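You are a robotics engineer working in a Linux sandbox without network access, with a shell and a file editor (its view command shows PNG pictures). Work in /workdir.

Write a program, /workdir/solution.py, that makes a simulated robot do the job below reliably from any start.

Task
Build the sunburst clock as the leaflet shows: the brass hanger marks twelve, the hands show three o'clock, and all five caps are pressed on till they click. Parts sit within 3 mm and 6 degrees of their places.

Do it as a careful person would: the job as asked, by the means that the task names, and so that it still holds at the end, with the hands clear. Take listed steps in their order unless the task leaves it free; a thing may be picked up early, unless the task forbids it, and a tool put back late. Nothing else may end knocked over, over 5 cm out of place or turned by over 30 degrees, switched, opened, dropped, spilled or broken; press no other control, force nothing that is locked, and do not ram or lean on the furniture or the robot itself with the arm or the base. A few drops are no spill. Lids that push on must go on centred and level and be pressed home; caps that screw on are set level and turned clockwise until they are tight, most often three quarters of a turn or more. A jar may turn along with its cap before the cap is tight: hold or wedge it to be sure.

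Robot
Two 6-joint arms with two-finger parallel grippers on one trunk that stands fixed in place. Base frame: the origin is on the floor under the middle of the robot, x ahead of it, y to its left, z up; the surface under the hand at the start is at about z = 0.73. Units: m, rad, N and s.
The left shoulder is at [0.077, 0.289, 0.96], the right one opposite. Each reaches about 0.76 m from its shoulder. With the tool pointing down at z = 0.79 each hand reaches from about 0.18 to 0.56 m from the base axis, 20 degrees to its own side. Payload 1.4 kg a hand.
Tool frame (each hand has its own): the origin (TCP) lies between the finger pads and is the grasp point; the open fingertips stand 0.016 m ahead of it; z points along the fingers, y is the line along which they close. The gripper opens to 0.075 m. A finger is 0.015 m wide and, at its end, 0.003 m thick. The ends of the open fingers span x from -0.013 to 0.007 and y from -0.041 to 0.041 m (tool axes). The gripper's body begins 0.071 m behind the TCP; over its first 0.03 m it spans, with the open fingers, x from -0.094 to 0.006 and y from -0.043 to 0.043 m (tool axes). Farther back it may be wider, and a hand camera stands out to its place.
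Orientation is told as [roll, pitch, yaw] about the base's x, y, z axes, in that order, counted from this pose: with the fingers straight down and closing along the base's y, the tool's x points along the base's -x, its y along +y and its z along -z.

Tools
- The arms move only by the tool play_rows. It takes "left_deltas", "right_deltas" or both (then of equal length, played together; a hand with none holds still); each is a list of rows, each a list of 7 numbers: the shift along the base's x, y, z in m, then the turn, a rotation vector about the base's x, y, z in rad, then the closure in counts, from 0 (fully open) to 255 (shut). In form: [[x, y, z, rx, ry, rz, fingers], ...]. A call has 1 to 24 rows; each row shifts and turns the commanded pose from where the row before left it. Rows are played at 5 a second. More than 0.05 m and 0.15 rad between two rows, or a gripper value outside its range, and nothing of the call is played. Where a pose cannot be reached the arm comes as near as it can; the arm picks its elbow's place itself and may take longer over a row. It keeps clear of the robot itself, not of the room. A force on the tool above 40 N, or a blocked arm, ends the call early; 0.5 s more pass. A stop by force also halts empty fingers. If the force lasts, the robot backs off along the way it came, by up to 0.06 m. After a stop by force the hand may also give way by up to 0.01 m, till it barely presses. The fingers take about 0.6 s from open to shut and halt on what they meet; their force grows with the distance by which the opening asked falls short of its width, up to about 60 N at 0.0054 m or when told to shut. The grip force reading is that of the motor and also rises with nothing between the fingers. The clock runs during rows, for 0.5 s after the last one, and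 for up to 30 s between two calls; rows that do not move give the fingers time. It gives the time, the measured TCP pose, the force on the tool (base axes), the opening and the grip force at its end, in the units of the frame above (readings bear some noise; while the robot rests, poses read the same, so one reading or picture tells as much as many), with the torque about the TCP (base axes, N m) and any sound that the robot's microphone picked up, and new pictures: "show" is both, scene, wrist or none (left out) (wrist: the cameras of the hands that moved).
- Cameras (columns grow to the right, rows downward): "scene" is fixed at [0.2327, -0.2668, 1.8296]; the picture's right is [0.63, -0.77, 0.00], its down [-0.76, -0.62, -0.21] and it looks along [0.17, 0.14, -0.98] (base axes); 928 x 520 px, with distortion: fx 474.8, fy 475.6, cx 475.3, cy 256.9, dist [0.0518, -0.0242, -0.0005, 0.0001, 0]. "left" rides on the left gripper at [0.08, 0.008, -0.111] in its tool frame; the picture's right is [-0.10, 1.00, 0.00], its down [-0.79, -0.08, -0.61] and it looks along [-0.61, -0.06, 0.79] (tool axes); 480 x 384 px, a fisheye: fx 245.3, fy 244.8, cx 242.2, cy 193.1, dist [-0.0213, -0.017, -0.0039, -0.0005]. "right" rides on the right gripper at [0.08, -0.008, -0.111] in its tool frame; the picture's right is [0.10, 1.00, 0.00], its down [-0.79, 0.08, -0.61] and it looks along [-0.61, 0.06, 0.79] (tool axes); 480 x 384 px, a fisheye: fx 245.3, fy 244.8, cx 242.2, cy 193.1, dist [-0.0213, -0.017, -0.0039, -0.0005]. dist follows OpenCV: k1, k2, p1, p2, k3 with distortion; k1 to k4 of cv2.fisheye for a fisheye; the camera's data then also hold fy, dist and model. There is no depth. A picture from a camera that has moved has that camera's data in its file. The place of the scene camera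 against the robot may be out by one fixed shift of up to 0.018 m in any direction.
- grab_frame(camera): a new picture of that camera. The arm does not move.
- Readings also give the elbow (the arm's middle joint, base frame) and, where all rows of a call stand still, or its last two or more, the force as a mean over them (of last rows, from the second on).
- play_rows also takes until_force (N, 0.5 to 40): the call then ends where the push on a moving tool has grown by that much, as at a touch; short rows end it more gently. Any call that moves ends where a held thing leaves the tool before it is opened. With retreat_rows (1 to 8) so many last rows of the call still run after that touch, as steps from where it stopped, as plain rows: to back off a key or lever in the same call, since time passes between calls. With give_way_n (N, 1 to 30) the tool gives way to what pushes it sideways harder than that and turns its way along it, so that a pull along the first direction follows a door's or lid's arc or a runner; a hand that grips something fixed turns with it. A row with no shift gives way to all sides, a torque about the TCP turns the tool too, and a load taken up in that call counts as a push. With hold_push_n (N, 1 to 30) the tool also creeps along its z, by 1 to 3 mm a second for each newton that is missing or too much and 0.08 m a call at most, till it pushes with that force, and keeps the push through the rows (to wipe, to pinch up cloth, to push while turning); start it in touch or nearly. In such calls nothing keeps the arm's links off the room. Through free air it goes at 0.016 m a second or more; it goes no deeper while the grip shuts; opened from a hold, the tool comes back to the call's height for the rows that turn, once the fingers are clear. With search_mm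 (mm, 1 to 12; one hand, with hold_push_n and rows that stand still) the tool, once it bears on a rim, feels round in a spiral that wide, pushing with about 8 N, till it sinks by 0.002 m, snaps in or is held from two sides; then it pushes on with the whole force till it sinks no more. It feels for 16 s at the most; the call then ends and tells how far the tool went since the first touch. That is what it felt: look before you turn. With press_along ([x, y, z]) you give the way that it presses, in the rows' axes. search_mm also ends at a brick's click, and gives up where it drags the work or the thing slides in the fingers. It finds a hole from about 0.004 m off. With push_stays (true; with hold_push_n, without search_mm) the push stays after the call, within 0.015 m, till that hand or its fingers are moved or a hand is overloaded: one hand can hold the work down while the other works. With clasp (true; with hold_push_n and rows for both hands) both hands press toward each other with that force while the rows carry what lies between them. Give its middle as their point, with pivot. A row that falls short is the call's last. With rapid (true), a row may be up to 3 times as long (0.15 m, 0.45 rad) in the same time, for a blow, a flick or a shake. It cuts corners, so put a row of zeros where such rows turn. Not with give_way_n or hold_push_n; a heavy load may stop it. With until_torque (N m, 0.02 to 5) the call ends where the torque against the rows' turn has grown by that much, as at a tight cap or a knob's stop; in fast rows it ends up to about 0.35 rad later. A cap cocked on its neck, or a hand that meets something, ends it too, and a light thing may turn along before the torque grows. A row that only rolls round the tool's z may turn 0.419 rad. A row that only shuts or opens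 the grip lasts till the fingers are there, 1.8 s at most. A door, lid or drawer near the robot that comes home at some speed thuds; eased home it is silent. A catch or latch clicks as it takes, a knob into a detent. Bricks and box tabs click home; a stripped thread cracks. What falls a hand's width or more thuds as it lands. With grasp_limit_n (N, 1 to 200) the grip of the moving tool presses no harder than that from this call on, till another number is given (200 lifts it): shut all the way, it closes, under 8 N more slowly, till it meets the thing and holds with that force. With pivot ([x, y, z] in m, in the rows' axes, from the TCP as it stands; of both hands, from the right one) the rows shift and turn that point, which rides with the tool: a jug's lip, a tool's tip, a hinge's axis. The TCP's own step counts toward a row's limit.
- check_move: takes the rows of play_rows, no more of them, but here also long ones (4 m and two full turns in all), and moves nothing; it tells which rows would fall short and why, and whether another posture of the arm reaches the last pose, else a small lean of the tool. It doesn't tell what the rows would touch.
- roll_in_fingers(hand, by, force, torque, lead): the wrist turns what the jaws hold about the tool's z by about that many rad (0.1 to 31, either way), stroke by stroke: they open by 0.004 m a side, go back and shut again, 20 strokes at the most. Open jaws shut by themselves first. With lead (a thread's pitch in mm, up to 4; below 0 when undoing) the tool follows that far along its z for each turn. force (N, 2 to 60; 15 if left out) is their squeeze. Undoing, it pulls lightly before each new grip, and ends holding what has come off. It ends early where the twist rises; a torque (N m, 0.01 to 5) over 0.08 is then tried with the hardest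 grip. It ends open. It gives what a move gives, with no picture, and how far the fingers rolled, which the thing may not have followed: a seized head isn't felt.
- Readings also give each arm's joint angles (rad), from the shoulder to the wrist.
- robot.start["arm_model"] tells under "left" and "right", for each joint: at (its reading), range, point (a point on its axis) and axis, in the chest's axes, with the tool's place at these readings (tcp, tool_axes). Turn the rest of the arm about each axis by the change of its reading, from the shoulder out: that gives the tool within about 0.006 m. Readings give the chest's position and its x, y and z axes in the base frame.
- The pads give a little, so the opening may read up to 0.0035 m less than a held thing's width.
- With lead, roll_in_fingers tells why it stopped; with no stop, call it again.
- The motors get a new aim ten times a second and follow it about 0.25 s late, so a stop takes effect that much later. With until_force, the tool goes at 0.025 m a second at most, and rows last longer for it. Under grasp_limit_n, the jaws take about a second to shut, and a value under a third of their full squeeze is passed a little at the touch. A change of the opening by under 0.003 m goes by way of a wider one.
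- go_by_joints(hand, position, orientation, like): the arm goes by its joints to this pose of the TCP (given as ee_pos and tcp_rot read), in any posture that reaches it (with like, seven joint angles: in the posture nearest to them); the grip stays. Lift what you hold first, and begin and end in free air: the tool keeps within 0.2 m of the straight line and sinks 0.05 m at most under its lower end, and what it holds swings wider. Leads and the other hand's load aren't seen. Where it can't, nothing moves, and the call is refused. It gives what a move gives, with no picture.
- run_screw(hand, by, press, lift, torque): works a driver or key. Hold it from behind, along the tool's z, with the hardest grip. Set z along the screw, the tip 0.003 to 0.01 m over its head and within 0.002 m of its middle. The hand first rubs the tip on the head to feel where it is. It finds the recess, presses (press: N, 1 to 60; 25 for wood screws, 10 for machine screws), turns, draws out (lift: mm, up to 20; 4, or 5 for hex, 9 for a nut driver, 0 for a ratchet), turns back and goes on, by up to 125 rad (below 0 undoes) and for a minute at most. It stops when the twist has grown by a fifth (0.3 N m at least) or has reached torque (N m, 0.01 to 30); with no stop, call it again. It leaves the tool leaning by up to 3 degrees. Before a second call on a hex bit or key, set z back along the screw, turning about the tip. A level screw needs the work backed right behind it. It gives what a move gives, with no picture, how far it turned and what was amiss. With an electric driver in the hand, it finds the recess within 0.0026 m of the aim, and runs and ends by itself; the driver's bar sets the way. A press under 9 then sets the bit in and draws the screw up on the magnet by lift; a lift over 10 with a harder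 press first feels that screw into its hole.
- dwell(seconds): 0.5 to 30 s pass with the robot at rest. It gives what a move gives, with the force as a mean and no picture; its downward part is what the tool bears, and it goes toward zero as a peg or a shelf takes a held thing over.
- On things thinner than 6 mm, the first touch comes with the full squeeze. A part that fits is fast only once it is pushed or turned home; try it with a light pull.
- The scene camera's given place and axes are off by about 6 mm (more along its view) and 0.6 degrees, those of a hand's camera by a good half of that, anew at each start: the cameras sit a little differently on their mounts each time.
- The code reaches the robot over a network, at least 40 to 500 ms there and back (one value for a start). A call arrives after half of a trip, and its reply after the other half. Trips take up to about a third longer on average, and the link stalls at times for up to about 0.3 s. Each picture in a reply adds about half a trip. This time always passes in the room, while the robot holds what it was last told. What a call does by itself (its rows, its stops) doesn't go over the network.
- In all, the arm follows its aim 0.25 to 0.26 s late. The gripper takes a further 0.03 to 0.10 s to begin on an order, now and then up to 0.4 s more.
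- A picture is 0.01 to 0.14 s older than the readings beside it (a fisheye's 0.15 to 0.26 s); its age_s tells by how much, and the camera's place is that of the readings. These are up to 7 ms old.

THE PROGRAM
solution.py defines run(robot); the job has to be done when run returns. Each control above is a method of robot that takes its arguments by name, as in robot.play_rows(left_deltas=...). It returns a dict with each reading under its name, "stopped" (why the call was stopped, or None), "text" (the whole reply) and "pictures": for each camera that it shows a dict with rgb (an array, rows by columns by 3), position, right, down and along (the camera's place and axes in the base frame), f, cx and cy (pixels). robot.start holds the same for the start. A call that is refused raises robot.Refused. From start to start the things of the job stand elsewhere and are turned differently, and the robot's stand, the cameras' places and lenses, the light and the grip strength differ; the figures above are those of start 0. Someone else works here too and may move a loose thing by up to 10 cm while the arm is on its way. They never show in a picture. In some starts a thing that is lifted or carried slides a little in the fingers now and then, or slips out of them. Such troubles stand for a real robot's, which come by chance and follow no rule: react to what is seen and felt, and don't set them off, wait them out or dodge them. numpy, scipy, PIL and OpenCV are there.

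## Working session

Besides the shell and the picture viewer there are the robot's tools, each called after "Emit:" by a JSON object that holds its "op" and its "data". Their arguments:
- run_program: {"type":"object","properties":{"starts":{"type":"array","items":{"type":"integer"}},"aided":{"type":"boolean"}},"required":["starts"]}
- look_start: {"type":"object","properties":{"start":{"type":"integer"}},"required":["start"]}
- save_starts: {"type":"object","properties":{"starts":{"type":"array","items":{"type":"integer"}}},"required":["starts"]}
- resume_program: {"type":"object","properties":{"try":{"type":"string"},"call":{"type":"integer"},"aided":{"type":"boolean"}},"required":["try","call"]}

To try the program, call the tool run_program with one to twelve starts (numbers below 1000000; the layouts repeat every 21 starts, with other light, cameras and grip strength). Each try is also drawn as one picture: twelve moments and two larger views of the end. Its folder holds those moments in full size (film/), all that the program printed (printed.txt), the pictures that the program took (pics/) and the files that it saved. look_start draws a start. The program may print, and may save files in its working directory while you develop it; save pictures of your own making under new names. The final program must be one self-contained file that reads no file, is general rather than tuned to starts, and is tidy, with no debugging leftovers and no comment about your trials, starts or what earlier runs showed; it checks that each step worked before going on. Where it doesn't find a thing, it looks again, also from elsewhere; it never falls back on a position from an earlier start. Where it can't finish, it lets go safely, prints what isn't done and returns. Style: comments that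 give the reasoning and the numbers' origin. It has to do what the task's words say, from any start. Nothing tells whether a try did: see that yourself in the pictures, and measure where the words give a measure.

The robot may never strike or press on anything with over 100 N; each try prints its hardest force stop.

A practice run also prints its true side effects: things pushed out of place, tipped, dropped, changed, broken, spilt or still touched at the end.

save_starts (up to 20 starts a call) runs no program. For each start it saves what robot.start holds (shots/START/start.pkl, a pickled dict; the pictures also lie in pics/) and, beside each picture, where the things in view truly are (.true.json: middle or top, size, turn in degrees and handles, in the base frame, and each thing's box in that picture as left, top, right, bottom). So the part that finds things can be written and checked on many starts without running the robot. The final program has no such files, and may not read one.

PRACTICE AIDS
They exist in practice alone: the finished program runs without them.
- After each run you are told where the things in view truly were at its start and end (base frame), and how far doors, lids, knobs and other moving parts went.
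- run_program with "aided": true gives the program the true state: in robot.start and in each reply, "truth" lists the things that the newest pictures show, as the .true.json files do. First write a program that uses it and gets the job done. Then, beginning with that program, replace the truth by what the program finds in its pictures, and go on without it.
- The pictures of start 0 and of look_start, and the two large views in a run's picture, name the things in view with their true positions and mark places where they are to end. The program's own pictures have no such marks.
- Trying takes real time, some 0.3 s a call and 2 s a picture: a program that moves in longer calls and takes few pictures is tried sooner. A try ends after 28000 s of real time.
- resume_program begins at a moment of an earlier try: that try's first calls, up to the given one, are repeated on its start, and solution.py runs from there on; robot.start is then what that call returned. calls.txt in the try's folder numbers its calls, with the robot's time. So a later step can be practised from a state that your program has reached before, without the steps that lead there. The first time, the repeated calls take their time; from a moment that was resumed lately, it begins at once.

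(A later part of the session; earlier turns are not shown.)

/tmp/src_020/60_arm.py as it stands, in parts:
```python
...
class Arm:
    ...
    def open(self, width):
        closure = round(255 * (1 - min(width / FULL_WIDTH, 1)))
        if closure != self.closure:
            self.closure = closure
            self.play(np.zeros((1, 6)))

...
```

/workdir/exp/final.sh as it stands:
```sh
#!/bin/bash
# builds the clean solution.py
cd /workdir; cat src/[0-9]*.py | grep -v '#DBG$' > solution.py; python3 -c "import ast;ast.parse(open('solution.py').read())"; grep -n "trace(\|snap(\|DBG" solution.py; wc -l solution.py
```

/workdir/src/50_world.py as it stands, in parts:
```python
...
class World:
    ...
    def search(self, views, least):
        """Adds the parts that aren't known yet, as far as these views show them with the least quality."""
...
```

Emit:
{"op": "run_program", "data": {"starts": [0,2,4,5,7,9,11,13,14,15,17,20], "aided": true}}

```text
start 0: the program ran to its end; ended at 941 s after 454 calls; force stops 0; side effects: none; picture: runs/022_start0/film.png
truly, at the start (base frame, m): padauk clock wedge middle [0.675, 0.078, 0.737], turned 14.0 degrees; maple clock wedge middle [0.39, -0.619, 0.742], turned 107.0 degrees; walnut clock wedge middle [0.379, 0.06, 0.746], turned -52.0 degrees; padauk clock wedge middle [0.521, -0.587, 0.746], turned 26.0 degrees; maple clock wedge middle [0.478, 0.221, 0.744], turned 16.0 degrees; walnut clock wedge middle [0.377, -0.368, 0.746], turned 0.0 degrees; padauk clock wedge middle [0.278, -0.155, 0.737], turned 88.0 degrees; maple clock wedge middle [0.285, -0.524, 0.737], turned -78.0 degrees; walnut clock wedge middle [0.342, 0.242, 0.737], turned -166.0 degrees; padauk clock wedge middle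 [0.377, -0.452, 0.746], turned 180.0 degrees; maple clock wedge middle [0.51, 0.061, 0.746], turned 177.0 degrees; walnut clock wedge middle [0.483, -0.368, 0.746], turned 180.0 degrees; clock rosette middle [0.473, -0.478, 0.744], turned -33.0 degrees; short hour hand middle [0.565, -0.418, 0.75], turned -90.0 degrees; long minute hand middle [0.597, -0.518, 0.75], turned -90.0 degrees; brass clock cap middle [0.556, 0.142, 0.745], turned -172.0 degrees
truly, at the end (base frame, m): padauk clock wedge middle [0.722, 0.1, 0.737], turned 43.0 degrees; maple clock wedge middle [0.39, -0.619, 0.742], turned 107.0 degrees; walnut clock wedge middle [0.379, 0.06, 0.746], turned -52.0 degrees; padauk clock wedge middle [0.422, -0.12, 0.775], turned 120.0 degrees; maple clock wedge middle [0.478, 0.221, 0.744], turned 15.0 degrees; walnut clock wedge middle [0.31, -0.665, 0.737], turned 30.0 degrees; padauk clock wedge middle [0.513, -0.162, 0.768], turned 30.0 degrees; maple clock wedge middle [0.285, -0.524, 0.737], turned -78.0 degrees; walnut clock wedge middle [0.342, 0.242, 0.737], turned -166.0 degrees; padauk clock wedge middle [0.413, -0.219, 0.768], turned -149.0 degrees; maple clock wedge middle [0.51, 0.061, 0.746], turned 177.0 degrees; walnut clock wedge middle [0.383, -0.457, 0.746], turned -120.0 degrees; clock rosette middle [0.473, -0.478, 0.744], turned -33.0 degrees; short hour hand middle [0.565, -0.418, 0.75], turned -90.0 degrees; long minute hand middle [0.597, -0.518, 0.75], turned -90.0 degrees; brass clock cap middle [0.556, 0.142, 0.745], turned -172.0 degrees
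the right arm stopped: stopped in row 2 (right hand): the held thing left the tool; the co
the fingers didn't get down beside the padauk wedge
the left arm stopped: stopped in row 5 (left hand): the held thing left the tool; the comm
Not done: padauk wedge at 3
Not done: maple wedge at 1
Not done: maple wedge at 4
Not done: maple wedge at 7
Not done: maple wedge at 10
Not done: walnut wedge at 2
Not done: walnut wedge at 5
Not done: walnut wedge at 8
Not done: walnut wedge at 11
Not done: cap at 12
Not done: cap at 3
Not done: cap at 6
Not done: cap at 9
Not done: rosette on the arbor
Not done: hour hand on the arbor
Not done: minute hand on the arbor
Not done: cap on the arbor
cpu 152

start 2: the program ran to its end; ended at 1579 s after 943 calls; force stops 1, the hardest at 40 N; side effects: none; picture: runs/022_start2/film.png
truly, at the start (base frame, m): padauk clock wedge middle [0.708, 0.157, 0.737], turned 130.0 degrees; maple clock wedge middle [0.3, -0.59, 0.741], turned -18.0 degrees; walnut clock wedge middle [0.628, 0.002, 0.746], turned -147.0 degrees; padauk clock wedge middle [0.489, -0.381, 0.746], turned -29.0 degrees; maple clock wedge middle [0.51, 0.231, 0.743], turned 136.0 degrees; walnut clock wedge middle [0.377, -0.368, 0.746], turned 0.0 degrees; padauk clock wedge middle [0.34, -0.007, 0.746], turned 97.0 degrees; maple clock wedge middle [0.667, -0.447, 0.737], turned -109.0 degrees; walnut clock wedge middle [0.384, 0.196, 0.746], turned 85.0 degrees; padauk clock wedge middle [0.318, -0.451, 0.745], turned -147.0 degrees; maple clock wedge middle [0.498, -0.017, 0.746], turned -9.0 degrees; walnut clock wedge middle [0.482, -0.595, 0.745], turned -171.0 degrees; clock rosette middle [0.656, -0.247, 0.735], turned -166.0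 degrees; short hour hand middle [0.565, -0.418, 0.75], turned -90.0 degrees; long minute hand middle [0.597, -0.518, 0.75], turned -90.0 degrees; brass clock cap middle [0.423, 0.128, 0.745], turned 64.0 degrees
truly, at the end (base frame, m): padauk clock wedge middle [0.519, -0.19, 0.768], turned 0.0 degrees; maple clock wedge middle [0.512, -0.219, 0.768], turned -30.0 degrees; walnut clock wedge middle [0.512, -0.161, 0.768], turned 30.0 degrees; padauk clock wedge middle [0.462, -0.248, 0.768], turned -90.0 degrees; maple clock wedge middle [0.411, -0.161, 0.768], turned 150.0 degrees; walnut clock wedge middle [0.491, -0.241, 0.768], turned -60.0 degrees; padauk clock wedge middle [0.461, -0.132, 0.768], turned 89.0 degrees; maple clock wedge middle [0.434, -0.24, 0.768], turned -120.0 degrees; walnut clock wedge middle [0.412, -0.22, 0.768], turned -150.0 degrees; padauk clock wedge middle [0.404, -0.19, 0.768], turned -180.0 degrees; maple clock wedge middle [0.49, -0.14, 0.768], turned 59.0 degrees; walnut clock wedge middle [0.432, -0.14, 0.768], turned 119.0 degrees; clock rosette middle [0.462, -0.19, 0.78], turned -166.0 degrees; short hour hand middle [0.462, -0.203, 0.789], turned -90.0 degrees; long minute hand middle [0.484, -0.19, 0.798], turned 0.0 degrees; brass clock cap middle [0.382, -0.191, 0.781], turned 4.0 degrees
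the right arm stopped: stopped in row 4 (right hand): the force on the tool passed its lim
the right arm stopped: stopped in row 14 (right hand): the held thing left the tool; the c
cpu 43

start 4: the program ran to its end; ended at 2607 s after 1283 calls; force stops 0; side effects: none; picture: runs/022_start4/film.png
truly, at the start (base frame, m): padauk clock wedge middle [0.648, 0.117, 0.742], turned 146.0 degrees; maple clock wedge middle [0.409, -0.458, 0.746], turned -125.0 degrees; walnut clock wedge middle [0.667, -0.033, 0.737], turned 89.0 degrees; padauk clock wedge middle [0.676, -0.478, 0.737], turned -49.0 degrees; maple clock wedge middle [0.464, -0.014, 0.746], turned -15.0 degrees; walnut clock wedge middle [0.273, -0.527, 0.737], turned 59.0 degrees; padauk clock wedge middle [0.317, 0.068, 0.746], turned 17.0 degrees; maple clock wedge middle [0.267, -0.358, 0.737], turned -79.0 degrees; walnut clock wedge middle [0.297, 0.208, 0.74], turned -64.0 degrees; padauk clock wedge middle [0.415, -0.627, 0.742], turned 69.0 degrees; maple clock wedge middle [0.483, 0.072, 0.746], turned 0.0 degrees; walnut clock wedge middle [0.483, -0.368, 0.746], turned 180.0 degrees; clock rosette middle [0.65, -0.145, 0.735], turned -172.0 degrees; short hour hand middle [0.565, -0.418, 0.75], turned -90.0 degrees; long minute hand middle [0.597, -0.518, 0.75], turned -90.0 degrees; brass clock cap middle [0.379, 0.223, 0.736], turned 131.0 degrees
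truly, at the end (base frame, m): padauk clock wedge middle [0.406, -0.19, 0.768], turned -180.0 degrees; maple clock wedge middle [0.514, -0.219, 0.768], turned -29.0 degrees; walnut clock wedge middle [0.514, -0.161, 0.768], turned 31.0 degrees; padauk clock wedge middle [0.522, -0.19, 0.768], turned 1.0 degrees; maple clock wedge middle [0.492, -0.139, 0.768], turned 60.0 degrees; walnut clock wedge middle [0.434, -0.14, 0.768], turned 120.0 degrees; padauk clock wedge middle [0.463, -0.132, 0.768], turned 90.0 degrees; maple clock wedge middle [0.435, -0.241, 0.768], turned -120.0 degrees; walnut clock wedge middle [0.493, -0.24, 0.768], turned -60.0 degrees; padauk clock wedge middle [0.464, -0.248, 0.768], turned -90.0 degrees; maple clock wedge middle [0.413, -0.162, 0.768], turned 150.0 degrees; walnut clock wedge middle [0.413, -0.22, 0.768], turned -150.0 degrees; clock rosette middle [0.463, -0.19, 0.78], turned 118.0 degrees; short hour hand middle [0.464, -0.203, 0.789], turned -90.0 degrees; long minute hand middle [0.486, -0.191, 0.798], turned -1.0 degrees; brass clock cap middle [0.464, -0.27, 0.781], turned -79.0 degrees
the fingers missed the padauk wedge
the right arm stopped: stopped in row 1 (right hand): the held thing left the tool; the co
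the fingers missed the maple wedge
the left arm stopped: stopped in row 13 (left hand): the held thing left the tool; the com
the fingers missed the walnut wedge
cpu 54

start 5: the program ran to its end; ended at 2185 s after 1081 calls; force stops 0; side effects: none; picture: runs/022_start5/film.png
truly, at the start (base frame, m): padauk clock wedge middle [0.277, 0.124, 0.737], turned 61.0 degrees; maple clock wedge middle [0.354, -0.522, 0.746], turned 53.0 degrees; walnut clock wedge middle [0.368, 0.304, 0.737], turned -124.0 degrees; padauk clock wedge middle [0.49, -0.623, 0.742], turned 87.0 degrees; maple clock wedge middle [0.687, 0.113, 0.737], turned -177.0 degrees; walnut clock wedge middle [0.335, -0.407, 0.746], turned -10.0 degrees; padauk clock wedge middle [0.465, -0.004, 0.746], turned 180.0 degrees; maple clock wedge middle [0.683, -0.564, 0.737], turned 83.0 degrees; walnut clock wedge middle [0.51, 0.219, 0.745], turned 102.0 degrees; padauk clock wedge middle [0.381, -0.629, 0.737], turned 7.0 degrees; maple clock wedge middle [0.414, 0.089, 0.746], turned -24.0 degrees; walnut clock wedge middle [0.475, -0.409, 0.746], turned 98.0 degrees; clock rosette middle [0.297, -0.274, 0.735], turned 7.0 degrees; short hour hand middle [0.565, -0.418, 0.75], turned -90.0 degrees; long minute hand middle [0.597, -0.518, 0.75], turned -90.0 degrees; brass clock cap middle [0.543, 0.054, 0.745], turned -31.0 degrees
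truly, at the end (base frame, m): padauk clock wedge middle [0.462, -0.13, 0.768], turned 91.0 degrees; maple clock wedge middle [0.413, -0.161, 0.768], turned 151.0 degrees; walnut clock wedge middle [0.434, 0.075, 0.746], turned 62.0 degrees; padauk clock wedge middle [0.521, -0.185, 0.768], turned -3.0 degrees; maple clock wedge middle [0.492, -0.138, 0.768], turned 62.0 degrees; walnut clock wedge middle [0.494, -0.238, 0.768], turned -60.0 degrees; padauk clock wedge middle [0.405, -0.19, 0.768], turned -179.0 degrees; maple clock wedge middle [0.514, -0.216, 0.768], turned -30.0 degrees; walnut clock wedge middle [0.413, -0.218, 0.768], turned -148.0 degrees; padauk clock wedge middle [0.464, -0.247, 0.768], turned -90.0 degrees; maple clock wedge middle [0.435, -0.24, 0.768], turned -119.0 degrees; walnut clock wedge middle [0.433, -0.139, 0.768], turned 122.0 degrees; clock rosette middle [0.297, -0.274, 0.735], turned 7.0 degrees; short hour hand middle [0.565, -0.418, 0.75], turned -90.0 degrees; long minute hand middle [0.597, -0.517, 0.75], turned -90.0 degrees; brass clock cap middle [0.543, 0.054, 0.745], turned -31.0 degrees
the right arm stopped: stopped in row 5 (right hand): the held thing left the tool; the co
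the fingers didn't get down beside the padauk wedge
the right arm stopped: stopped in row 1 (right hand): the held thing left the tool; the co
the left arm stopped: stopped in row 18 (left hand): the held thing left the tool; the com
the right arm stopped: stopped in row 1 (right hand): the held thing left the tool; the co
the left arm stopped: stopped in row 5 (left hand): the held thing left the tool; the comm
the right arm stopped: stopped in row 4 (right hand): the held thing left the tool; the co
the right arm stopped: stopped in row 4 (right hand): the held thing left the tool; the co
the fingers missed the walnut wedge
the right arm stopped: stopped in row 1 (right hand): the held thing left the tool; the co
the right arm stopped: stopped in row 1 (right hand): the held thing left the tool; the co
the right arm stopped: stopped in row 1 (right hand): the held thing left the tool; the co
the right arm stopped: stopped in row 1 (right hand): the held thing left the tool; the co
the fingers didn't get down beside the walnut wedge
the fingers didn't get down beside the walnut wedge
the fingers didn't get down beside the walnut wedge
the fingers didn't get down beside the walnut wedge
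the fingers didn't get down beside the walnut wedge
the fingers didn't get down beside the walnut wedge
the fingers didn't get down beside the walnut wedge
the right arm stopped: stopped in row 1 (right hand): the held thing left the tool; the co
the right arm stopped: stopped in row 1 (right hand): the held thing left the tool; the co
the right arm stopped: stopped in row 1 (right hand): the held thing left the tool; the co
the right arm stopped: stopped in row 1 (right hand): the held thing left the tool; the co
the right arm stopped: stopped in row 1 (right hand): the held thing left the tool; the co
the right arm stopped: stopped in row 1 (right hand): the held thing left the tool; the co
Not done: walnut wedge at 11
Not done: cap at 12
Not done: cap at 3
Not done: cap at 6
Not done: cap at 9
Not done: rosette on the arbor
Not done: hour hand on the arbor
Not done: minute hand on the arbor
Not done: cap on the arbor
cpu 49

start 7: the program ran to its end; ended at 1850 s after 1112 calls; force stops 0; side effects: none; picture: runs/022_start7/film.png
truly, at the start (base frame, m): padauk clock wedge middle [0.48, 0.277, 0.737], turned -105.0 degrees; maple clock wedge middle [0.377, -0.536, 0.746], turned 0.0 degrees; walnut clock wedge middle [0.329, -0.02, 0.747], turned -151.0 degrees; padauk clock wedge middle [0.483, -0.452, 0.746], turned 0.0 degrees; maple clock wedge middle [0.661, 0.089, 0.74], turned -123.0 degrees; walnut clock wedge middle [0.307, -0.454, 0.743], turned -176.0 degrees; padauk clock wedge middle [0.377, 0.072, 0.746], turned 180.0 degrees; maple clock wedge middle [0.393, -0.636, 0.737], turned 100.0 degrees; walnut clock wedge middle [0.439, 0.152, 0.746], turned -23.0 degrees; padauk clock wedge middle [0.51, -0.625, 0.74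], turned 36.0 degrees; maple clock wedge middle [0.49, 0.016, 0.746], turned 23.0 degrees; walnut clock wedge middle [0.442, -0.362, 0.746], turned -102.0 degrees; clock rosette middle [0.632, -0.397, 0.742], turned -45.0 degrees; short hour hand middle [0.565, -0.418, 0.75], turned -90.0 degrees; long minute hand middle [0.597, -0.518, 0.75], turned -90.0 degrees; brass clock cap middle [0.574, 0.236, 0.736], turned 85.0 degrees
truly, at the end (base frame, m): padauk clock wedge middle [0.461, -0.132, 0.768], turned 86.0 degrees; maple clock wedge middle [0.514, -0.219, 0.768], turned -30.0 degrees; walnut clock wedge middle [0.493, -0.24, 0.768], turned -60.0 degrees; padauk clock wedge middle [0.463, -0.249, 0.768], turned -90.0 degrees; maple clock wedge middle [0.49, -0.139, 0.768], turned 56.0 degrees; walnut clock wedge middle [0.432, -0.14, 0.768], turned 117.0 degrees; padauk clock wedge middle [0.404, -0.191, 0.768], turned 178.0 degrees; maple clock wedge middle [0.411, -0.162, 0.768], turned 148.0 degrees; walnut clock wedge middle [0.513, -0.161, 0.768], turned 29.0 degrees; padauk clock wedge middle [0.52, -0.19, 0.768], turned -1.0 degrees; maple clock wedge middle [0.434, -0.24, 0.768], turned -120.0 degrees; walnut clock wedge middle [0.412, -0.22, 0.768], turned -151.0 degrees; clock rosette middle [0.462, -0.19, 0.78], turned 57.0 degrees; short hour hand middle [0.463, -0.203, 0.789], turned -90.0 degrees; long minute hand middle [0.485, -0.19, 0.798], turned 0.0 degrees; brass clock cap middle [0.543, -0.19, 0.781], turned 145.0 degrees
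the right arm stopped: stopped in row 1 (right hand): the held thing left the tool; the co
the right arm stopped: stopped in row 1 (right hand): the held thing left the tool; the co
the right arm stopped: stopped in row 11 (right hand): the held thing left the tool; the c
the fingers didn't get down beside the upturned cap
the fingers didn't get down beside the upturned cap
cpu 54

start 9: the program ran to its end; ended at 3001 s after 1848 calls; force stops 0; side effects: clock cap is still touched; picture: runs/022_start9/film.png
truly, at the start (base frame, m): padauk clock wedge middle [0.483, -0.012, 0.746], turned 180.0 degrees; maple clock wedge middle [0.35, -0.521, 0.746], turned 126.0 degrees; walnut clock wedge middle [0.377, -0.012, 0.746], turned 0.0 degrees; padauk clock wedge middle [0.333, -0.4, 0.746], turned 46.0 degrees; maple clock wedge middle [0.517, 0.15, 0.746], turned 38.0 degrees; walnut clock wedge middle [0.322, -0.645, 0.737], turned 80.0 degrees; padauk clock wedge middle [0.377, 0.072, 0.746], turned 180.0 degrees; maple clock wedge middle [0.468, -0.479, 0.746], turned 177.0 degrees; walnut clock wedge middle [0.337, 0.159, 0.746], turned -113.0 degrees; padauk clock wedge middle [0.498, -0.609, 0.741], turned 172.0 degrees; maple clock wedge middle [0.272, -0.133, 0.737], turned 64.0 degrees; walnut clock wedge middle [0.483, -0.368, 0.746], turned 180.0 degrees; clock rosette middle [0.659, -0.193, 0.735], turned 143.0 degrees; short hour hand middle [0.565, -0.418, 0.75], turned -90.0 degrees; long minute hand middle [0.597, -0.518, 0.75], turned -90.0 degrees; brass clock cap middle [0.664, -0.078, 0.736], turned -76.0 degrees
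truly, at the end (base frame, m): padauk clock wedge middle [0.404, -0.191, 0.768], turned -180.0 degrees; maple clock wedge middle [0.41, -0.162, 0.768], turned 150.0 degrees; walnut clock wedge middle [0.511, -0.16, 0.768], turned 31.0 degrees; padauk clock wedge middle [0.46, -0.132, 0.768], turned 91.0 degrees; maple clock wedge middle [0.49, -0.139, 0.768], turned 61.0 degrees; walnut clock wedge middle [0.431, -0.141, 0.768], turned 120.0 degrees; padauk clock wedge middle [0.464, -0.248, 0.768], turned -90.0 degrees; maple clock wedge middle [0.434, -0.241, 0.768], turned -119.0 degrees; walnut clock wedge middle [0.493, -0.239, 0.768], turned -59.0 degrees; padauk clock wedge middle [0.52, -0.189, 0.768], turned 2.0 degrees; maple clock wedge middle [0.513, -0.218, 0.768], turned -29.0 degrees; walnut clock wedge middle [0.413, -0.22, 0.768], turned -149.0 degrees; clock rosette middle [0.659, -0.193, 0.735], turned 143.0 degrees; short hour hand middle [0.565, -0.418, 0.75], turned -90.0 degrees; long minute hand middle [0.597, -0.518, 0.75], turned -90.0 degrees; brass clock cap middle [0.665, -0.083, 0.736], turned -74.0 degrees
the right arm stopped: out of reach
cut off time
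cpu 62

start 11: the program ran to its end; ended at 2428 s after 1346 calls; force stops 1, the hardest at 40 N; side effects: none; picture: runs/022_start11/film.png
truly, at the start (base frame, m): padauk clock wedge middle [0.526, 0.007, 0.746], turned 50.0 degrees; maple clock wedge middle [0.35, -0.609, 0.741], turned 156.0 degrees; walnut clock wedge middle [0.655, -0.059, 0.742], turned -178.0 degrees; padauk clock wedge middle [0.664, -0.212, 0.737], turned -97.0 degrees; maple clock wedge middle [0.464, 0.225, 0.744], turned -88.0 degrees; walnut clock wedge middle [0.28, -0.268, 0.737], turned 96.0 degrees; padauk clock wedge middle [0.316, 0.152, 0.744], turned 136.0 degrees; maple clock wedge middle [0.287, -0.434, 0.737], turned -106.0 degrees; walnut clock wedge middle [0.285, -0.013, 0.737], turned 100.0 degrees; padauk clock wedge middle [0.397, -0.467, 0.746], turned -85.0 degrees; maple clock wedge middle [0.664, 0.156, 0.737], turned 86.0 degrees; walnut clock wedge middle [0.483, -0.368, 0.746], turned 180.0 degrees; clock rosette middle [0.656, -0.383, 0.735], turned 160.0 degrees; short hour hand middle [0.565, -0.418, 0.75], turned -90.0 degrees; long minute hand middle [0.597, -0.518, 0.75], turned -90.0 degrees; brass clock cap middle [0.375, 0.239, 0.736], turned 130.0 degrees
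truly, at the end (base frame, m): padauk clock wedge middle [0.461, -0.132, 0.768], turned 87.0 degrees; maple clock wedge middle [0.411, -0.161, 0.768], turned 148.0 degrees; walnut clock wedge middle [0.511, -0.16, 0.768], turned 27.0 degrees; padauk clock wedge middle [0.52, -0.19, 0.768], turned -3.0 degrees; maple clock wedge middle [0.433, -0.24, 0.768], turned -120.0 degrees; walnut clock wedge middle [0.432, -0.14, 0.768], turned 117.0 degrees; padauk clock wedge middle [0.403, -0.191, 0.768], turned 179.0 degrees; maple clock wedge middle [0.512, -0.219, 0.768], turned -31.0 degrees; walnut clock wedge middle [0.49, -0.241, 0.768], turned -60.0 degrees; padauk clock wedge middle [0.461, -0.248, 0.768], turned -90.0 degrees; maple clock wedge middle [0.49, -0.139, 0.768], turned 56.0 degrees; walnut clock wedge middle [0.412, -0.219, 0.768], turned -150.0 degrees; clock rosette middle [0.462, -0.19, 0.78], turned 147.0 degrees; short hour hand middle [0.462, -0.203, 0.789], turned -90.0 degrees; long minute hand middle [0.484, -0.191, 0.798], turned -1.0 degrees; brass clock cap middle [0.462, -0.11, 0.781], turned -96.0 degrees
the right arm stopped: stopped in row 5 (right hand): the held thing left the tool; the co
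the right arm stopped: stopped in row 1 (right hand): the held thing left the tool; the co
the right arm stopped: stopped in row 16 (right hand): the held thing left the tool; the c
the fingers missed the maple wedge
the fingers missed the maple wedge
the fingers missed the maple wedge
the fingers missed the maple wedge
the fingers missed the maple wedge
the fingers missed the maple wedge
the right arm stopped: out of reach
the fingers missed the maple wedge
the fingers missed the maple wedge
the right arm stopped: stopped in row 13 (right hand): the held thing left the tool; the c
the right arm stopped: stopped in row 5 (right hand): the force on the tool passed its lim
cpu 77

start 13: the program ran to its end; ended at 1918 s after 936 calls; force stops 0; side effects: none; picture: runs/022_start13/film.png
truly, at the start (base frame, m): padauk clock wedge middle [0.483, -0.012, 0.746], turned 180.0 degrees; maple clock wedge middle [0.326, -0.588, 0.747], turned -93.0 degrees; walnut clock wedge middle [0.377, -0.012, 0.746], turned 0.0 degrees; padauk clock wedge middle [0.482, -0.433, 0.746], turned 125.0 degrees; maple clock wedge middle [0.483, 0.156, 0.746], turned 180.0 degrees; walnut clock wedge middle [0.377, -0.368, 0.746], turned 0.0 degrees; padauk clock wedge middle [0.377, 0.221, 0.743], turned -179.0 degrees; maple clock wedge middle [0.481, -0.582, 0.746], turned -129.0 degrees; walnut clock wedge middle [0.284, 0.173, 0.737], turned -86.0 degrees; padauk clock wedge middle [0.301, -0.274, 0.737], turned 96.0 degrees; maple clock wedge middle [0.676, 0.153, 0.737], turned 172.0 degrees; walnut clock wedge middle [0.348, -0.446, 0.746], turned -13.0 degrees; clock rosette middle [0.674, -0.398, 0.735], turned -87.0 degrees; short hour hand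 middle [0.565, -0.418, 0.75], turned -90.0 degrees; long minute hand middle [0.597, -0.518, 0.75], turned -90.0 degrees; brass clock cap middle [0.653, -0.163, 0.736], turned -24.0 degrees
truly, at the end (base frame, m): padauk clock wedge middle [0.413, -0.218, 0.768], turned -146.0 degrees; maple clock wedge middle [0.438, -0.243, 0.775], turned -153.0 degrees; walnut clock wedge middle [0.377, -0.012, 0.746], turned 0.0 degrees; padauk clock wedge middle [0.435, -0.14, 0.768], turned 121.0 degrees; maple clock wedge middle [0.341, -0.202, 0.77], turned -177.0 degrees; walnut clock wedge middle [0.377, -0.368, 0.746], turned 0.0 degrees; padauk clock wedge middle [0.513, -0.16, 0.768], turned 30.0 degrees; maple clock wedge middle [0.307, -0.192, 0.743], turned -174.0 degrees; walnut clock wedge middle [0.284, 0.173, 0.737], turned -86.0 degrees; padauk clock wedge middle [0.495, -0.239, 0.768], turned -64.0 degrees; maple clock wedge middle [0.365, 0.087, 0.746], turned -63.0 degrees; walnut clock wedge middle [0.348, -0.445, 0.746], turned -13.0 degrees; clock rosette middle [0.674, -0.398, 0.735], turned -87.0 degrees; short hour hand middle [0.565, -0.418, 0.75], turned -90.0 degrees; long minute hand middle [0.597, -0.518, 0.75], turned -90.0 degrees; brass clock cap middle [0.653, -0.163, 0.736], turned -24.0 degrees
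the right arm stopped: stopped in row 9 (right hand): the held thing left the tool; the co
the right arm stopped: stopped in row 9 (right hand): the held thing left the tool; the co
there is no room to put down the maple wedge
the fingers didn't get down beside the maple wedge
the left arm stopped: out of reach
the left arm stopped: stopped in row 11 (left hand): the held thing left the tool; the com
the fingers didn't get down beside the maple wedge
the fingers didn't get down beside the maple wedge
the fingers didn't get down beside the maple wedge
the fingers didn't get down beside the maple wedge
the fingers didn't get down beside the maple wedge
the fingers didn't get down beside the maple wedge
the right arm stopped: out of reach
there is no room to put down the maple wedge
the left arm stopped: out of reach
the fingers didn't get down beside the maple wedge
the fingers didn't get down beside the maple wedge
Not done: maple wedge at 1
Not done: maple wedge at 10
Not done: walnut wedge at 2
Not done: walnut wedge at 5
Not done: walnut wedge at 8
Not done: walnut wedge at 11
Not done: cap at 12
Not done: cap at 3
Not done: cap at 6
Not done: cap at 9
Not done: rosette on the arbor
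Not done: hour hand on the arbor
Not done: minute hand on the arbor
Not done: cap on the arbor
cpu 48

start 14: the program ran to its end; ended at 1664 s after 977 calls; force stops 0; side effects: none; picture: runs/022_start14/film.png
truly, at the start (base frame, m): padauk clock wedge middle [0.6, -0.021, 0.746], turned 162.0 degrees; maple clock wedge middle [0.337, -0.608, 0.741], turned 148.0 degrees; walnut clock wedge middle [0.314, -0.021, 0.744], turned 12.0 degrees; padauk clock wedge middle [0.483, -0.452, 0.746], turned 0.0 degrees; maple clock wedge middle [0.677, 0.164, 0.737], turned -37.0 degrees; walnut clock wedge middle [0.288, -0.295, 0.737], turned -94.0 degrees; padauk clock wedge middle [0.29, -0.17, 0.737], turned 75.0 degrees; maple clock wedge middle [0.504, -0.561, 0.746], turned -177.0 degrees; walnut clock wedge middle [0.345, 0.1, 0.746], turned -172.0 degrees; padauk clock wedge middle [0.345, -0.403, 0.746], turned -147.0 degrees; maple clock wedge middle [0.476, 0.022, 0.746], turned 153.0 degrees; walnut clock wedge middle [0.483, -0.368, 0.746], turned 180.0 degrees; clock rosette middle [0.666, -0.123, 0.735], turned -120.0 degrees; short hour hand middle [0.565, -0.418, 0.75], turned -90.0 degrees; long minute hand middle [0.597, -0.518, 0.75], turned -90.0 degrees; brass clock cap middle [0.441, 0.304, 0.736], turned -22.0 degrees
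truly, at the end (base frame, m): padauk clock wedge middle [0.462, -0.249, 0.768], turned -88.0 degrees; maple clock wedge middle [0.411, -0.162, 0.768], turned 149.0 degrees; walnut clock wedge middle [0.491, -0.241, 0.768], turned -58.0 degrees; padauk clock wedge middle [0.521, -0.19, 0.768], turned -2.0 degrees; maple clock wedge middle [0.49, -0.139, 0.768], turned 58.0 degrees; walnut clock wedge middle [0.412, -0.22, 0.768], turned -150.0 degrees; padauk clock wedge middle [0.461, -0.132, 0.768], turned 88.0 degrees; maple clock wedge middle [0.433, -0.241, 0.768], turned -119.0 degrees; walnut clock wedge middle [0.512, -0.16, 0.768], turned 27.0 degrees; padauk clock wedge middle [0.404, -0.191, 0.768], turned 180.0 degrees; maple clock wedge middle [0.513, -0.22, 0.768], turned -30.0 degrees; walnut clock wedge middle [0.432, -0.141, 0.768], turned 118.0 degrees; clock rosette middle [0.462, -0.191, 0.78], turned 151.0 degrees; short hour hand middle [0.462, -0.204, 0.789], turned -90.0 degrees; long minute hand middle [0.484, -0.191, 0.798], turned 0.0 degrees; brass clock cap middle [0.462, -0.111, 0.781], turned -98.0 degrees
the fingers didn't get down beside the walnut wedge
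the right arm stopped: stopped in row 8 (right hand): the held thing left the tool; the co
cpu 39

start 15: the program ran to its end; ended at 2231 s after 1243 calls; force stops 0; side effects: none; picture: runs/022_start15/film.png
truly, at the start (base frame, m): padauk clock wedge middle [0.681, 0.138, 0.737], turned 65.0 degrees; maple clock wedge middle [0.386, -0.414, 0.746], turned -66.0 degrees; walnut clock wedge middle [0.353, 0.157, 0.746], turned -86.0 degrees; padauk clock wedge middle [0.483, -0.452, 0.746], turned 0.0 degrees; maple clock wedge middle [0.474, 0.047, 0.746], turned -95.0 degrees; walnut clock wedge middle [0.287, -0.561, 0.737], turned 81.0 degrees; padauk clock wedge middle [0.307, 0.066, 0.743], turned 13.0 degrees; maple clock wedge middle [0.483, -0.536, 0.746], turned 180.0 degrees; walnut clock wedge middle [0.651, 0.029, 0.742], turned -179.0 degrees; padauk clock wedge middle [0.284, -0.357, 0.737], turned -103.0 degrees; maple clock wedge middle [0.503, 0.225, 0.737], turned 165.0 degrees; walnut clock wedge middle [0.456, -0.642, 0.737], turned 165.0 degrees; clock rosette middle [0.655, -0.207, 0.735], turned -40.0 degrees; short hour hand middle [0.565, -0.418, 0.75], turned -90.0 degrees; long minute hand middle [0.597, -0.518, 0.75], turned -90.0 degrees; brass clock cap middle [0.425, 0.169, 0.745], turned 140.0 degrees
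truly, at the end (base frame, m): padauk clock wedge middle [0.405, -0.19, 0.768], turned -180.0 degrees; maple clock wedge middle [0.514, -0.219, 0.768], turned -30.0 degrees; walnut clock wedge middle [0.491, -0.24, 0.768], turned -59.0 degrees; padauk clock wedge middle [0.521, -0.19, 0.768], turned 0.0 degrees; maple clock wedge middle [0.434, -0.24, 0.768], turned -120.0 degrees; walnut clock wedge middle [0.435, -0.14, 0.768], turned 120.0 degrees; padauk clock wedge middle [0.464, -0.132, 0.768], turned 90.0 degrees; maple clock wedge middle [0.413, -0.161, 0.768], turned 150.0 degrees; walnut clock wedge middle [0.44, -0.45, 0.746], turned 61.0 degrees; padauk clock wedge middle [0.463, -0.248, 0.768], turned -90.0 degrees; maple clock wedge middle [0.492, -0.139, 0.768], turned 60.0 degrees; walnut clock wedge middle [0.413, -0.219, 0.768], turned -150.0 degrees; clock rosette middle [0.655, -0.207, 0.735], turned -40.0 degrees; short hour hand middle [0.565, -0.418, 0.75], turned -90.0 degrees; long minute hand middle [0.597, -0.518, 0.75], turned -90.0 degrees; brass clock cap middle [0.676, -0.135, 0.736], turned -43.0 degrees
the fingers didn't get down beside the padauk wedge
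the left arm stopped: stopped in row 1 (left hand): the held thing left the tool; the comm
the left arm stopped: stopped in row 1 (left hand): the held thing left the tool; the comm
Not done: walnut wedge at 8
Not done: walnut wedge at 11
Not done: cap at 12
Not done: cap at 3
Not done: cap at 6
Not done: cap at 9
Not done: rosette on the arbor
Not done: hour hand on the arbor
Not done: minute hand on the arbor
Not done: cap on the arbor
cpu 61

start 17: the program ran to its end; ended at 1869 s after 996 calls; force stops 0; side effects: none; picture: runs/022_start17/film.png
truly, at the start (base frame, m): padauk clock wedge middle [0.403, -0.066, 0.746], turned -17.0 degrees; maple clock wedge middle [0.33, -0.54, 0.746], turned -48.0 degrees; walnut clock wedge middle [0.574, -0.028, 0.746], turned 86.0 degrees; padauk clock wedge middle [0.483, -0.502, 0.746], turned 0.0 degrees; maple clock wedge middle [0.483, 0.106, 0.746], turned 180.0 degrees; walnut clock wedge middle [0.277, -0.427, 0.737], turned -85.0 degrees; padauk clock wedge middle [0.298, 0.017, 0.742], turned 3.0 degrees; maple clock wedge middle [0.484, -0.414, 0.746], turned 174.0 degrees; walnut clock wedge middle [0.304, 0.146, 0.737], turned 105.0 degrees; padauk clock wedge middle [0.437, -0.657, 0.741], turned 0.0 degrees; maple clock wedge middle [0.483, 0.022, 0.746], turned 0.0 degrees; walnut clock wedge middle [0.649, -0.422, 0.743], turned -174.0 degrees; clock rosette middle [0.65, -0.491, 0.735], turned -92.0 degrees; short hour hand middle [0.565, -0.468, 0.75], turned -90.0 degrees; long minute hand middle [0.597, -0.568, 0.75], turned -90.0 degrees; brass clock cap middle [0.653, 0.006, 0.736], turned 138.0 degrees
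truly, at the end (base frame, m): padauk clock wedge middle [0.462, -0.299, 0.768], turned -91.0 degrees; maple clock wedge middle [0.512, -0.269, 0.768], turned -30.0 degrees; walnut clock wedge middle [0.512, -0.21, 0.768], turned 27.0 degrees; padauk clock wedge middle [0.52, -0.24, 0.768], turned 0.0 degrees; maple clock wedge middle [0.488, -0.189, 0.768], turned 55.0 degrees; walnut clock wedge middle [0.491, -0.29, 0.768], turned -60.0 degrees; padauk clock wedge middle [0.459, -0.182, 0.768], turned 86.0 degrees; maple clock wedge middle [0.41, -0.213, 0.768], turned 147.0 degrees; walnut clock wedge middle [0.431, -0.191, 0.768], turned 116.0 degrees; padauk clock wedge middle [0.403, -0.242, 0.768], turned 177.0 degrees; maple clock wedge middle [0.434, -0.292, 0.768], turned -121.0 degrees; walnut clock wedge middle [0.412, -0.271, 0.768], turned -152.0 degrees; clock rosette middle [0.462, -0.24, 0.78], turned -76.0 degrees; short hour hand middle [0.462, -0.254, 0.789], turned -90.0 degrees; long minute hand middle [0.484, -0.24, 0.798], turned 0.0 degrees; brass clock cap middle [0.462, -0.24, 0.81], turned 168.0 degrees
the right arm stopped: stopped in row 9 (right hand): the held thing left the tool; the co
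the fingers missed the walnut wedge
the fingers missed the walnut wedge
the right arm stopped: stopped in row 11 (right hand): the held thing left the tool; the c
cpu 41

start 20: the program ran to its end; ended at 1458 s after 856 calls; force stops 0; side effects: none; picture: runs/022_start20/film.png
truly, at the start (base frame, m): padauk clock wedge middle [0.372, 0.101, 0.746], turned 109.0 degrees; maple clock wedge middle [0.339, -0.598, 0.744], turned 32.0 degrees; walnut clock wedge middle [0.597, 0.086, 0.746], turned -15.0 degrees; padauk clock wedge middle [0.462, -0.618, 0.74], turned 168.0 degrees; maple clock wedge middle [0.503, -0.017, 0.746], turned -167.0 degrees; walnut clock wedge middle [0.352, -0.365, 0.746], turned -156.0 degrees; padauk clock wedge middle [0.277, 0.165, 0.737], turned -79.0 degrees; maple clock wedge middle [0.483, -0.536, 0.746], turned 180.0 degrees; walnut clock wedge middle [0.484, 0.072, 0.746], turned -172.0 degrees; padauk clock wedge middle [0.377, -0.452, 0.746], turned 180.0 degrees; maple clock wedge middle [0.388, 0.277, 0.737], turned 57.0 degrees; walnut clock wedge middle [0.494, -0.422, 0.746], turned -86.0 degrees; clock rosette middle [0.675, -0.516, 0.735], turned 149.0 degrees; short hour hand middle [0.565, -0.418, 0.75], turned -90.0 degrees; long minute hand middle [0.597, -0.518, 0.75], turned -90.0 degrees; brass clock cap middle [0.539, 0.238, 0.736], turned 7.0 degrees
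truly, at the end (base frame, m): padauk clock wedge middle [0.463, -0.132, 0.768], turned 90.0 degrees; maple clock wedge middle [0.513, -0.219, 0.768], turned -30.0 degrees; walnut clock wedge middle [0.487, 0.076, 0.746], turned 17.0 degrees; padauk clock wedge middle [0.52, -0.19, 0.768], turned 0.0 degrees; maple clock wedge middle [0.433, -0.24, 0.768], turned -120.0 degrees; walnut clock wedge middle [0.413, -0.219, 0.768], turned -150.0 degrees; padauk clock wedge middle [0.462, -0.249, 0.768], turned -90.0 degrees; maple clock wedge middle [0.413, -0.162, 0.768], turned 150.0 degrees; walnut clock wedge middle [0.434, -0.14, 0.768], turned 120.0 degrees; padauk clock wedge middle [0.404, -0.19, 0.768], turned 180.0 degrees; maple clock wedge middle [0.492, -0.139, 0.768], turned 60.0 degrees; walnut clock wedge middle [0.492, -0.241, 0.768], turned -59.0 degrees; clock rosette middle [0.675, -0.516, 0.735], turned 149.0 degrees; short hour hand middle [0.565, -0.418, 0.75], turned -90.0 degrees; long minute hand middle [0.597, -0.518, 0.75], turned -90.0 degrees; brass clock cap middle [0.539, 0.238, 0.736], turned 7.0 degrees
the right arm stopped: stopped in row 2 (right hand): the held thing left the tool; the co
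the fingers missed the walnut wedge
the fingers missed the walnut wedge
the right arm stopped: stopped in row 1 (right hand): the held thing left the tool; the co
the fingers missed the walnut wedge
the right arm stopped: stopped in row 1 (right hand): the held thing left the tool; the co
the right arm stopped: stopped in row 1 (right hand): the held thing left the tool; the co
the fingers missed the walnut wedge
the right arm stopped: stopped in row 1 (right hand): the held thing left the tool; the co
the right arm stopped: stopped in row 1 (right hand): the held thing left the tool; the co
the fingers missed the walnut wedge
the right arm stopped: stopped in row 1 (right hand): the held thing left the tool; the co
the right arm stopped: stopped in row 5 (right hand): the held thing left the tool; the co
the right arm stopped: stopped in row 2 (right hand): the held thing left the tool; the co
the right arm stopped: stopped in row 5 (right hand): the held thing left the tool; the co
the right arm stopped: stopped in row 1 (right hand): the held thing left the tool; the co
the fingers didn't get down beside the walnut wedge
the fingers didn't get down beside the walnut wedge
the fingers didn't get down beside the walnut wedge
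Not done: walnut wedge at 11
Not done: cap at 12
Not done: cap at 3
Not done: cap at 6
Not done: cap at 9
Not done: rosette on the arbor
Not done: hour hand on the arbor
Not done: minute hand on the arbor
Not done: cap on the arbor
cpu 37
```

```bash
cd /workdir
cat > exp/lg.sh <<'EOF'
#!/bin/bash
# lg.sh RUN [from_call to_call] [pattern]
awk -F'|' -v a=${2:-0} -v b=${3:-99999} '$1>=a && $1<=b' /workdir/runs/$1/log.txt | grep -E "${4:-PICK|FIT|LAY|seat|TROUBLE|SHOVE|DONE}" | sed 's/  */ /g; s/\[ /[/g; s/ wedge//; s/\. / /g; s/\.\]/]/g' | cut -c1-${W:-150}
EOF
chmod +x exp/lg.sh; exp/lg.sh 022_start20 500 9999 "PICK|FIT|LAY|seat|TROUBLE|SHOVE|DONE|slot|drop|perched|gripped" | head -90
```

```text
501|847 gripped 48.8 [-0.9 0.1 0.8]
503|849 LAY walnut [400 40 739] cost 3.51 onward 2.83 spare 49.66
509|857 PICK walnut [398.5 38 745.5] right cost 2.81 risk 2.23 direct fine lean 15.0 turn 0.0 z 8.0 w 40.0 54.0
516|870 TROUBLE the right arm stopped: stopped in row 1 (right hand): the held thing left the tool; the commanded pose is now the measured one
520|874 PICK walnut [400.5 114.2 745.4] right cost 4.47 risk 0.47 lean 22.0 turn 0.0 z 1.5 w 43.0 57.0
526|883 gripped 41.6 [0.8 0.8 1 ]
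528|885 LAY walnut [400 40 739] cost 3.55 onward 2.84 spare 49.66
534|893 PICK walnut [398.4 38.4 745.5] right cost 2.82 risk 2.23 direct fine lean 15.0 turn 0.0 z 8.0 w 40.0 54.0
543|910 gripped 0.0 [-0.7 -0.2 -0.9]
543|910 TROUBLE the fingers missed the walnut
546|913 PICK walnut [404.6 108.2 746.1] right cost 4.42 risk 0.42 lean 22.0 turn 0.0 z 1.5 w 43.0 57.0
552|921 gripped 39.6 [1.4 0.4 0.8]
554|924 LAY walnut [400 40 739] cost 3.54 onward 2.84 spare 49.66
560|932 PICK walnut [399.4 39.4 745.5] right cost 2.83 risk 2.24 direct fine lean 15.0 turn 0.0 z 8.0 w 40.0 54.0
567|946 TROUBLE the right arm stopped: stopped in row 1 (right hand): the held thing left the tool; the commanded pose is now the measured one
571|949 PICK walnut [398.7 126.8 745.4] right cost 4.53 risk 0.53 lean 22.0 turn 0.0 z 1.5 w 43.0 57.0
579|963 gripped 39.6 [1.7 0.3 1.3]
581|964 LAY walnut [400 40 739] cost 3.55 onward 2.83 spare 49.66
587|973 PICK walnut [398.5 39 745.5] right cost 2.82 risk 2.23 direct fine lean 15.0 turn 0.0 z 8.0 w 40.0 54.0
595|987 TROUBLE the right arm stopped: stopped in row 1 (right hand): the held thing left the tool; the commanded pose is now the measured one
599|991 PICK walnut [398.8 112.5 745.1] right cost 4.95 risk 0.95 lean 22.0 turn 0.0 z 8.0 w 40.0 54.0
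607|1005 gripped 0.2 [0.6 0.2 1.9]
607|1005 TROUBLE the fingers missed the walnut
610|1008 PICK walnut [393.4 182.1 745.7] left cost 4.8 risk 0.1 lean 0.0 turn 0.0 z 1.5 w 46.0 60.0
620|1030 gripped 45.8 [-0.8 -0.7 0.2]
622|1032 LAY walnut [400 40 739] cost 3.72 onward 2.83 spare 49.66
628|1042 PICK walnut [402.3 42.6 745.5] right cost 3.56 risk 2.28 direct fine lean 15.0 turn 0.0 z 8.0 w 40.0 54.0
635|1060 TROUBLE the right arm stopped: stopped in row 1 (right hand): the held thing left the tool; the commanded pose is now the measured one
639|1064 PICK walnut [400.9 107.1 745.1] left cost 5.02 risk 0.32 fine lean 0.0 turn 0.0 z 8.0 w 43.0 57.0
653|1095 gripped 41.1 [-4.8 2.9 0.7]
655|1097 LAY walnut [400 20 739] cost 3.57 onward 2.73 spare 42.02
663|1110 PICK walnut [404.4 23 745.5] right cost 3.45 risk 2.16 direct fine lean 15.0 turn 0.0 z 8.0 w 40.0 54.0
671|1131 TROUBLE the right arm stopped: stopped in row 1 (right hand): the held thing left the tool; the commanded pose is now the measured one
675|1135 PICK walnut [436.4 77.7 745.3] right cost 4.87 risk 0.87 lean 22.0 turn 0.0 z 8.0 w 40.0 54.0
683|1149 gripped 0.2 [-0.3 0.7 -0.3]
683|1149 TROUBLE the fingers missed the walnut
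686|1152 PICK walnut [467.8 139.9 744.8] left cost 5.08 risk 0.38 fine lean 0.0 turn 0.0 z 8.0 w 43.0 57.0
699|1180 gripped 45.3 [-9.1 -1 4 ]
701|1182 LAY walnut [420 40 739] cost 3.71 onward 2.94 spare 61.12
709|1197 PICK walnut [430 40.5 745.5] right cost 3.79 risk 2.51 direct fine lean 15.0 turn 0.0 z 8.0 w 40.0 54.0
718|1216 TROUBLE the right arm stopped: stopped in row 1 (right hand): the held thing left the tool; the commanded pose is now the measured one
722|1219 PICK walnut [431.1 41 745.9] right cost 4.57 risk 3.98 direct fine lean 15.0 turn 0.0 z 8.0 w 40.0 54.0
725|1223 PICK walnut [455.7 79.6 745.8] right cost 4.5 risk 0.5 lean 22.0 turn 0.0 z 1.5 w 43.0 57.0
732|1235 gripped 39.4 [1 1.2 0.3]
734|1237 LAY walnut [400 20 739] cost 3.53 onward 2.73 spare 42.02
740|1246 PICK walnut [398.7 18.5 745.5] right cost 2.73 risk 2.14 direct fine lean 15.0 turn 0.0 z 8.0 w 40.0 54.0
748|1259 gripped 34.1 [0.7 0.1 0.2]
749|1260 TROUBLE the right arm stopped: stopped in row 5 (right hand): the held thing left the tool; the commanded pose is now the measured one
753|1264 PICK walnut [415.3 49.7 746.7] right cost 2.97 risk 2.38 direct fine lean 15.0 turn 0.0 z 8.0 w 40.0 54.0
761|1278 TROUBLE the right arm stopped: stopped in row 2 (right hand): the held thing left the tool; the commanded pose is now the measured one
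765|1282 PICK walnut [459.2 120.5 745.1] left cost 5.09 risk 0.39 fine lean 0.0 turn 0.0 z 8.0 w 43.0 57.0
778|1309 gripped 45.5 [-10.2 2.4 6.9]
780|1311 LAY walnut [420 40 739] cost 3.69 onward 2.95 spare 61.12
788|1324 PICK walnut [435 39.3 745.5] right cost 3.87 risk 2.59 direct fine lean 15.0 turn 0.0 z 8.0 w 40.0 54.0
796|1341 gripped 34.8 [0.6 1.4 0.6]
797|1343 TROUBLE the right arm stopped: stopped in row 5 (right hand): the held thing left the tool; the commanded pose is now the measured one
801|1347 PICK walnut [472.1 70.8 745.4] right cost 5.1 risk 1.1 lean 28.0 turn 0.0 z 8.0 w 40.0 54.0
810|1362 TROUBLE the right arm stopped: stopped in row 1 (right hand): the held thing left the tool; the commanded pose is now the measured one
814|1366 PICK walnut [470.6 71.3 746.2] left cost 4.87 risk 0.17 lean 0.0 turn 0.0 z 1.5 w 46.0 60.0
821|1382 TROUBLE the fingers didn't get down beside the walnut
824|1385 PICK walnut [469.3 74.3 745.8] left cost 4.3 risk 0.3 lean 7.0 turn 0.0 z 1.5 w 46.0 60.0
828|1396 PICK walnut [492.1 92.9 746.3] left cost 4.2 risk 0.2 lean 7.0 turn 0.0 z 1.5 w 46.0 60.0
834|1412 TROUBLE the fingers didn't get down beside the walnut
837|1415 PICK walnut [490.2 91.8 746.2] left cost 4.62 risk 0.62 lean 7.0 turn -10.0 z 1.5 w 47.4 61.4
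841|1425 PICK walnut [493.7 88.8 744.6] left cost 5.31 risk 1.31 lean 22.0 turn 0.0 z 8.0 w 40.0 54.0
852|1451 TROUBLE the fingers didn't get down beside the walnut
```

```bash
cd /workdir; cat > exp/pk.py <<'EOF'
import sys,re,glob,collections
T=collections.defaultdict(list)
for f in sorted(sum([glob.glob(f'/workdir/runs/{r}_start*/log.txt') for r in sys.argv[1].split(',')],[])):
    L=open(f).read().split('\n'); st=f.split('start')[1].split('/')[0]
    idx=[i for i,l in enumerate(L) if ' PICK ' in l]+[len(L)]
    for a,b in zip(idx,idx[1:]):
        m=re.search(r'PICK (.*?) \[(.*?)\] (\w+) cost.*lean ([\d.]+) turn ([-\d.]+) z ([-\d.]+) w ([\d.]+)',L[a]); seg=L[a:b]
        k=m[1].replace(' wedge','')
        if len(sys.argv)>2 and not re.search(sys.argv[2],k): continue
        res='.'
        for l in seg:
            if ' FIT ' in l or ' LAY ' in l: res='ok'; break
            if 'TROUBLE' in l: res='slip' if 'left the tool' in l else 'miss' if 'missed' in l else 'down' if 'get down' in l else 'tr'; break
        if res=='ok' and any('left the tool' in l for l in seg): res='late'
        if res=='.': continue
        if k in('maple','walnut'): k='m/w'
        T[k,float(m[6]),round(float(m[4])),abs(round(float(m[5]))),round(float(m[7]))].append((res,st))
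for key in sorted(T):
    c=collections.Counter(r for r,_ in T[key])
    print(*key,dict(c),' '.join(sorted({s for r,s in T[key] if r!='ok'})))
EOF
python exp/pk.py 022 "maple|walnut|padauk" | awk '{print}' | cut -c1-110
```

```text
m/w 1.41 10 0 46 {'miss': 1} 11
m/w 1.42 12 10 47 {'late': 1} 15
m/w 1.48 46 20 50 {'slip': 1} 15
m/w 1.5 0 0 46 {'ok': 6, 'down': 2} 20 5
m/w 1.5 7 0 34 {'tr': 2} 13
m/w 1.5 7 0 46 {'late': 1, 'ok': 5, 'down': 1} 13 20
m/w 1.5 7 10 47 {'ok': 1} 
m/w 1.5 7 10 49 {'down': 1} 14
m/w 1.5 15 0 43 {'ok': 2, 'late': 1} 5
m/w 1.5 15 0 49 {'ok': 1} 
m/w 1.5 15 10 48 {'down': 1} 5
m/w 1.5 15 10 49 {'ok': 1} 
m/w 1.5 22 0 37 {'ok': 1} 
m/w 1.5 22 0 43 {'ok': 12, 'down': 1} 5
m/w 1.5 26 0 37 {'down': 1} 13
m/w 1.5 26 0 49 {'miss': 2, 'down': 2} 11 5
m/w 1.5 26 10 39 {'tr': 1} 13
m/w 1.5 26 20 51 {'ok': 1} 
m/w 1.5 28 0 43 {'ok': 4} 
m/w 1.5 28 0 49 {'ok': 1} 
m/w 1.5 34 0 43 {'ok': 2} 
m/w 1.5 34 10 45 {'ok': 1} 
m/w 1.5 40 0 43 {'ok': 4, 'down': 1} 5
m/w 1.5 40 0 49 {'ok': 1} 
m/w 1.5 40 10 49 {'late': 1} 4
m/w 1.5 45 0 49 {'ok': 1} 
m/w 1.5 45 10 45 {'ok': 2} 
m/w 1.5 45 10 49 {'ok': 1} 
m/w 1.5 45 20 50 {'ok': 2} 
m/w 6.0 45 0 46 {'slip': 1} 5
m/w 6.0 45 10 48 {'ok': 1} 
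m/w 8.0 0 0 43 {'ok': 69, 'miss': 3, 'late': 2, 'down': 4, 'slip': 1} 11 13 4 5
m/w 8.0 7 0 43 {'ok': 52, 'miss': 1, 'late': 4, 'down': 5} 11 13 14 17 2 5
m/w 8.0 15 0 40 {'miss': 3, 'ok': 9, 'slip': 23, 'late': 1} 11 20 5 7
m/w 8.0 15 0 43 {'slip': 1} 5
m/w 8.0 22 0 40 {'miss': 5, 'down': 1} 11 20 5
m/w 8.0 26 0 43 {'miss': 1} 17
m/w 8.0 28 0 40 {'miss': 2, 'slip': 1} 17 20 4
padauk 1.45 24 0 37 {'ok': 1} 
padauk 1.48 46 10 39 {'slip': 1} 7
padauk 1.48 46 20 38 {'down': 1} 15
padauk 1.5 0 0 46 {'ok': 1} 
padauk 1.5 15 10 48 {'ok': 1} 
padauk 1.5 28 0 43 {'down': 1} 5
padauk 1.5 40 0 43 {'ok': 1} 
padauk 1.5 40 10 45 {'ok': 1} 
padauk 1.5 45 0 43 {'ok': 1} 
padauk 1.5 45 10 34 {'slip': 1} 0
padauk 1.5 45 10 45 {'ok': 1} 
padauk 1.5 45 20 50 {'ok': 1} 
padauk 5.0 0 0 43 {'ok': 18, 'slip': 1} 11
padauk 5.0 7 0 43 {'ok': 8, 'late': 2} 13 17
padauk 5.0 15 0 43 {'slip': 2, 'ok': 20, 'late': 1} 0 11 5
padauk 5.0 22 0 43 {'ok': 5} 
padauk 5.0 28 0 43 {'slip': 1, 'ok': 1} 11
padauk 5.0 34 0 43 {'ok': 1} 
padauk 5.0 40 0 43 {'ok': 1} 
padauk 6.0 7 10 33 {'ok': 1} 
padauk 6.0 40 10 33 {'miss': 1} 4
padauk 6.0 45 10 31 {'down': 1} 0
padauk 6.0 45 10 44 {'ok': 1} 
padauk 6.0 45 20 49 {'ok': 1} 
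```

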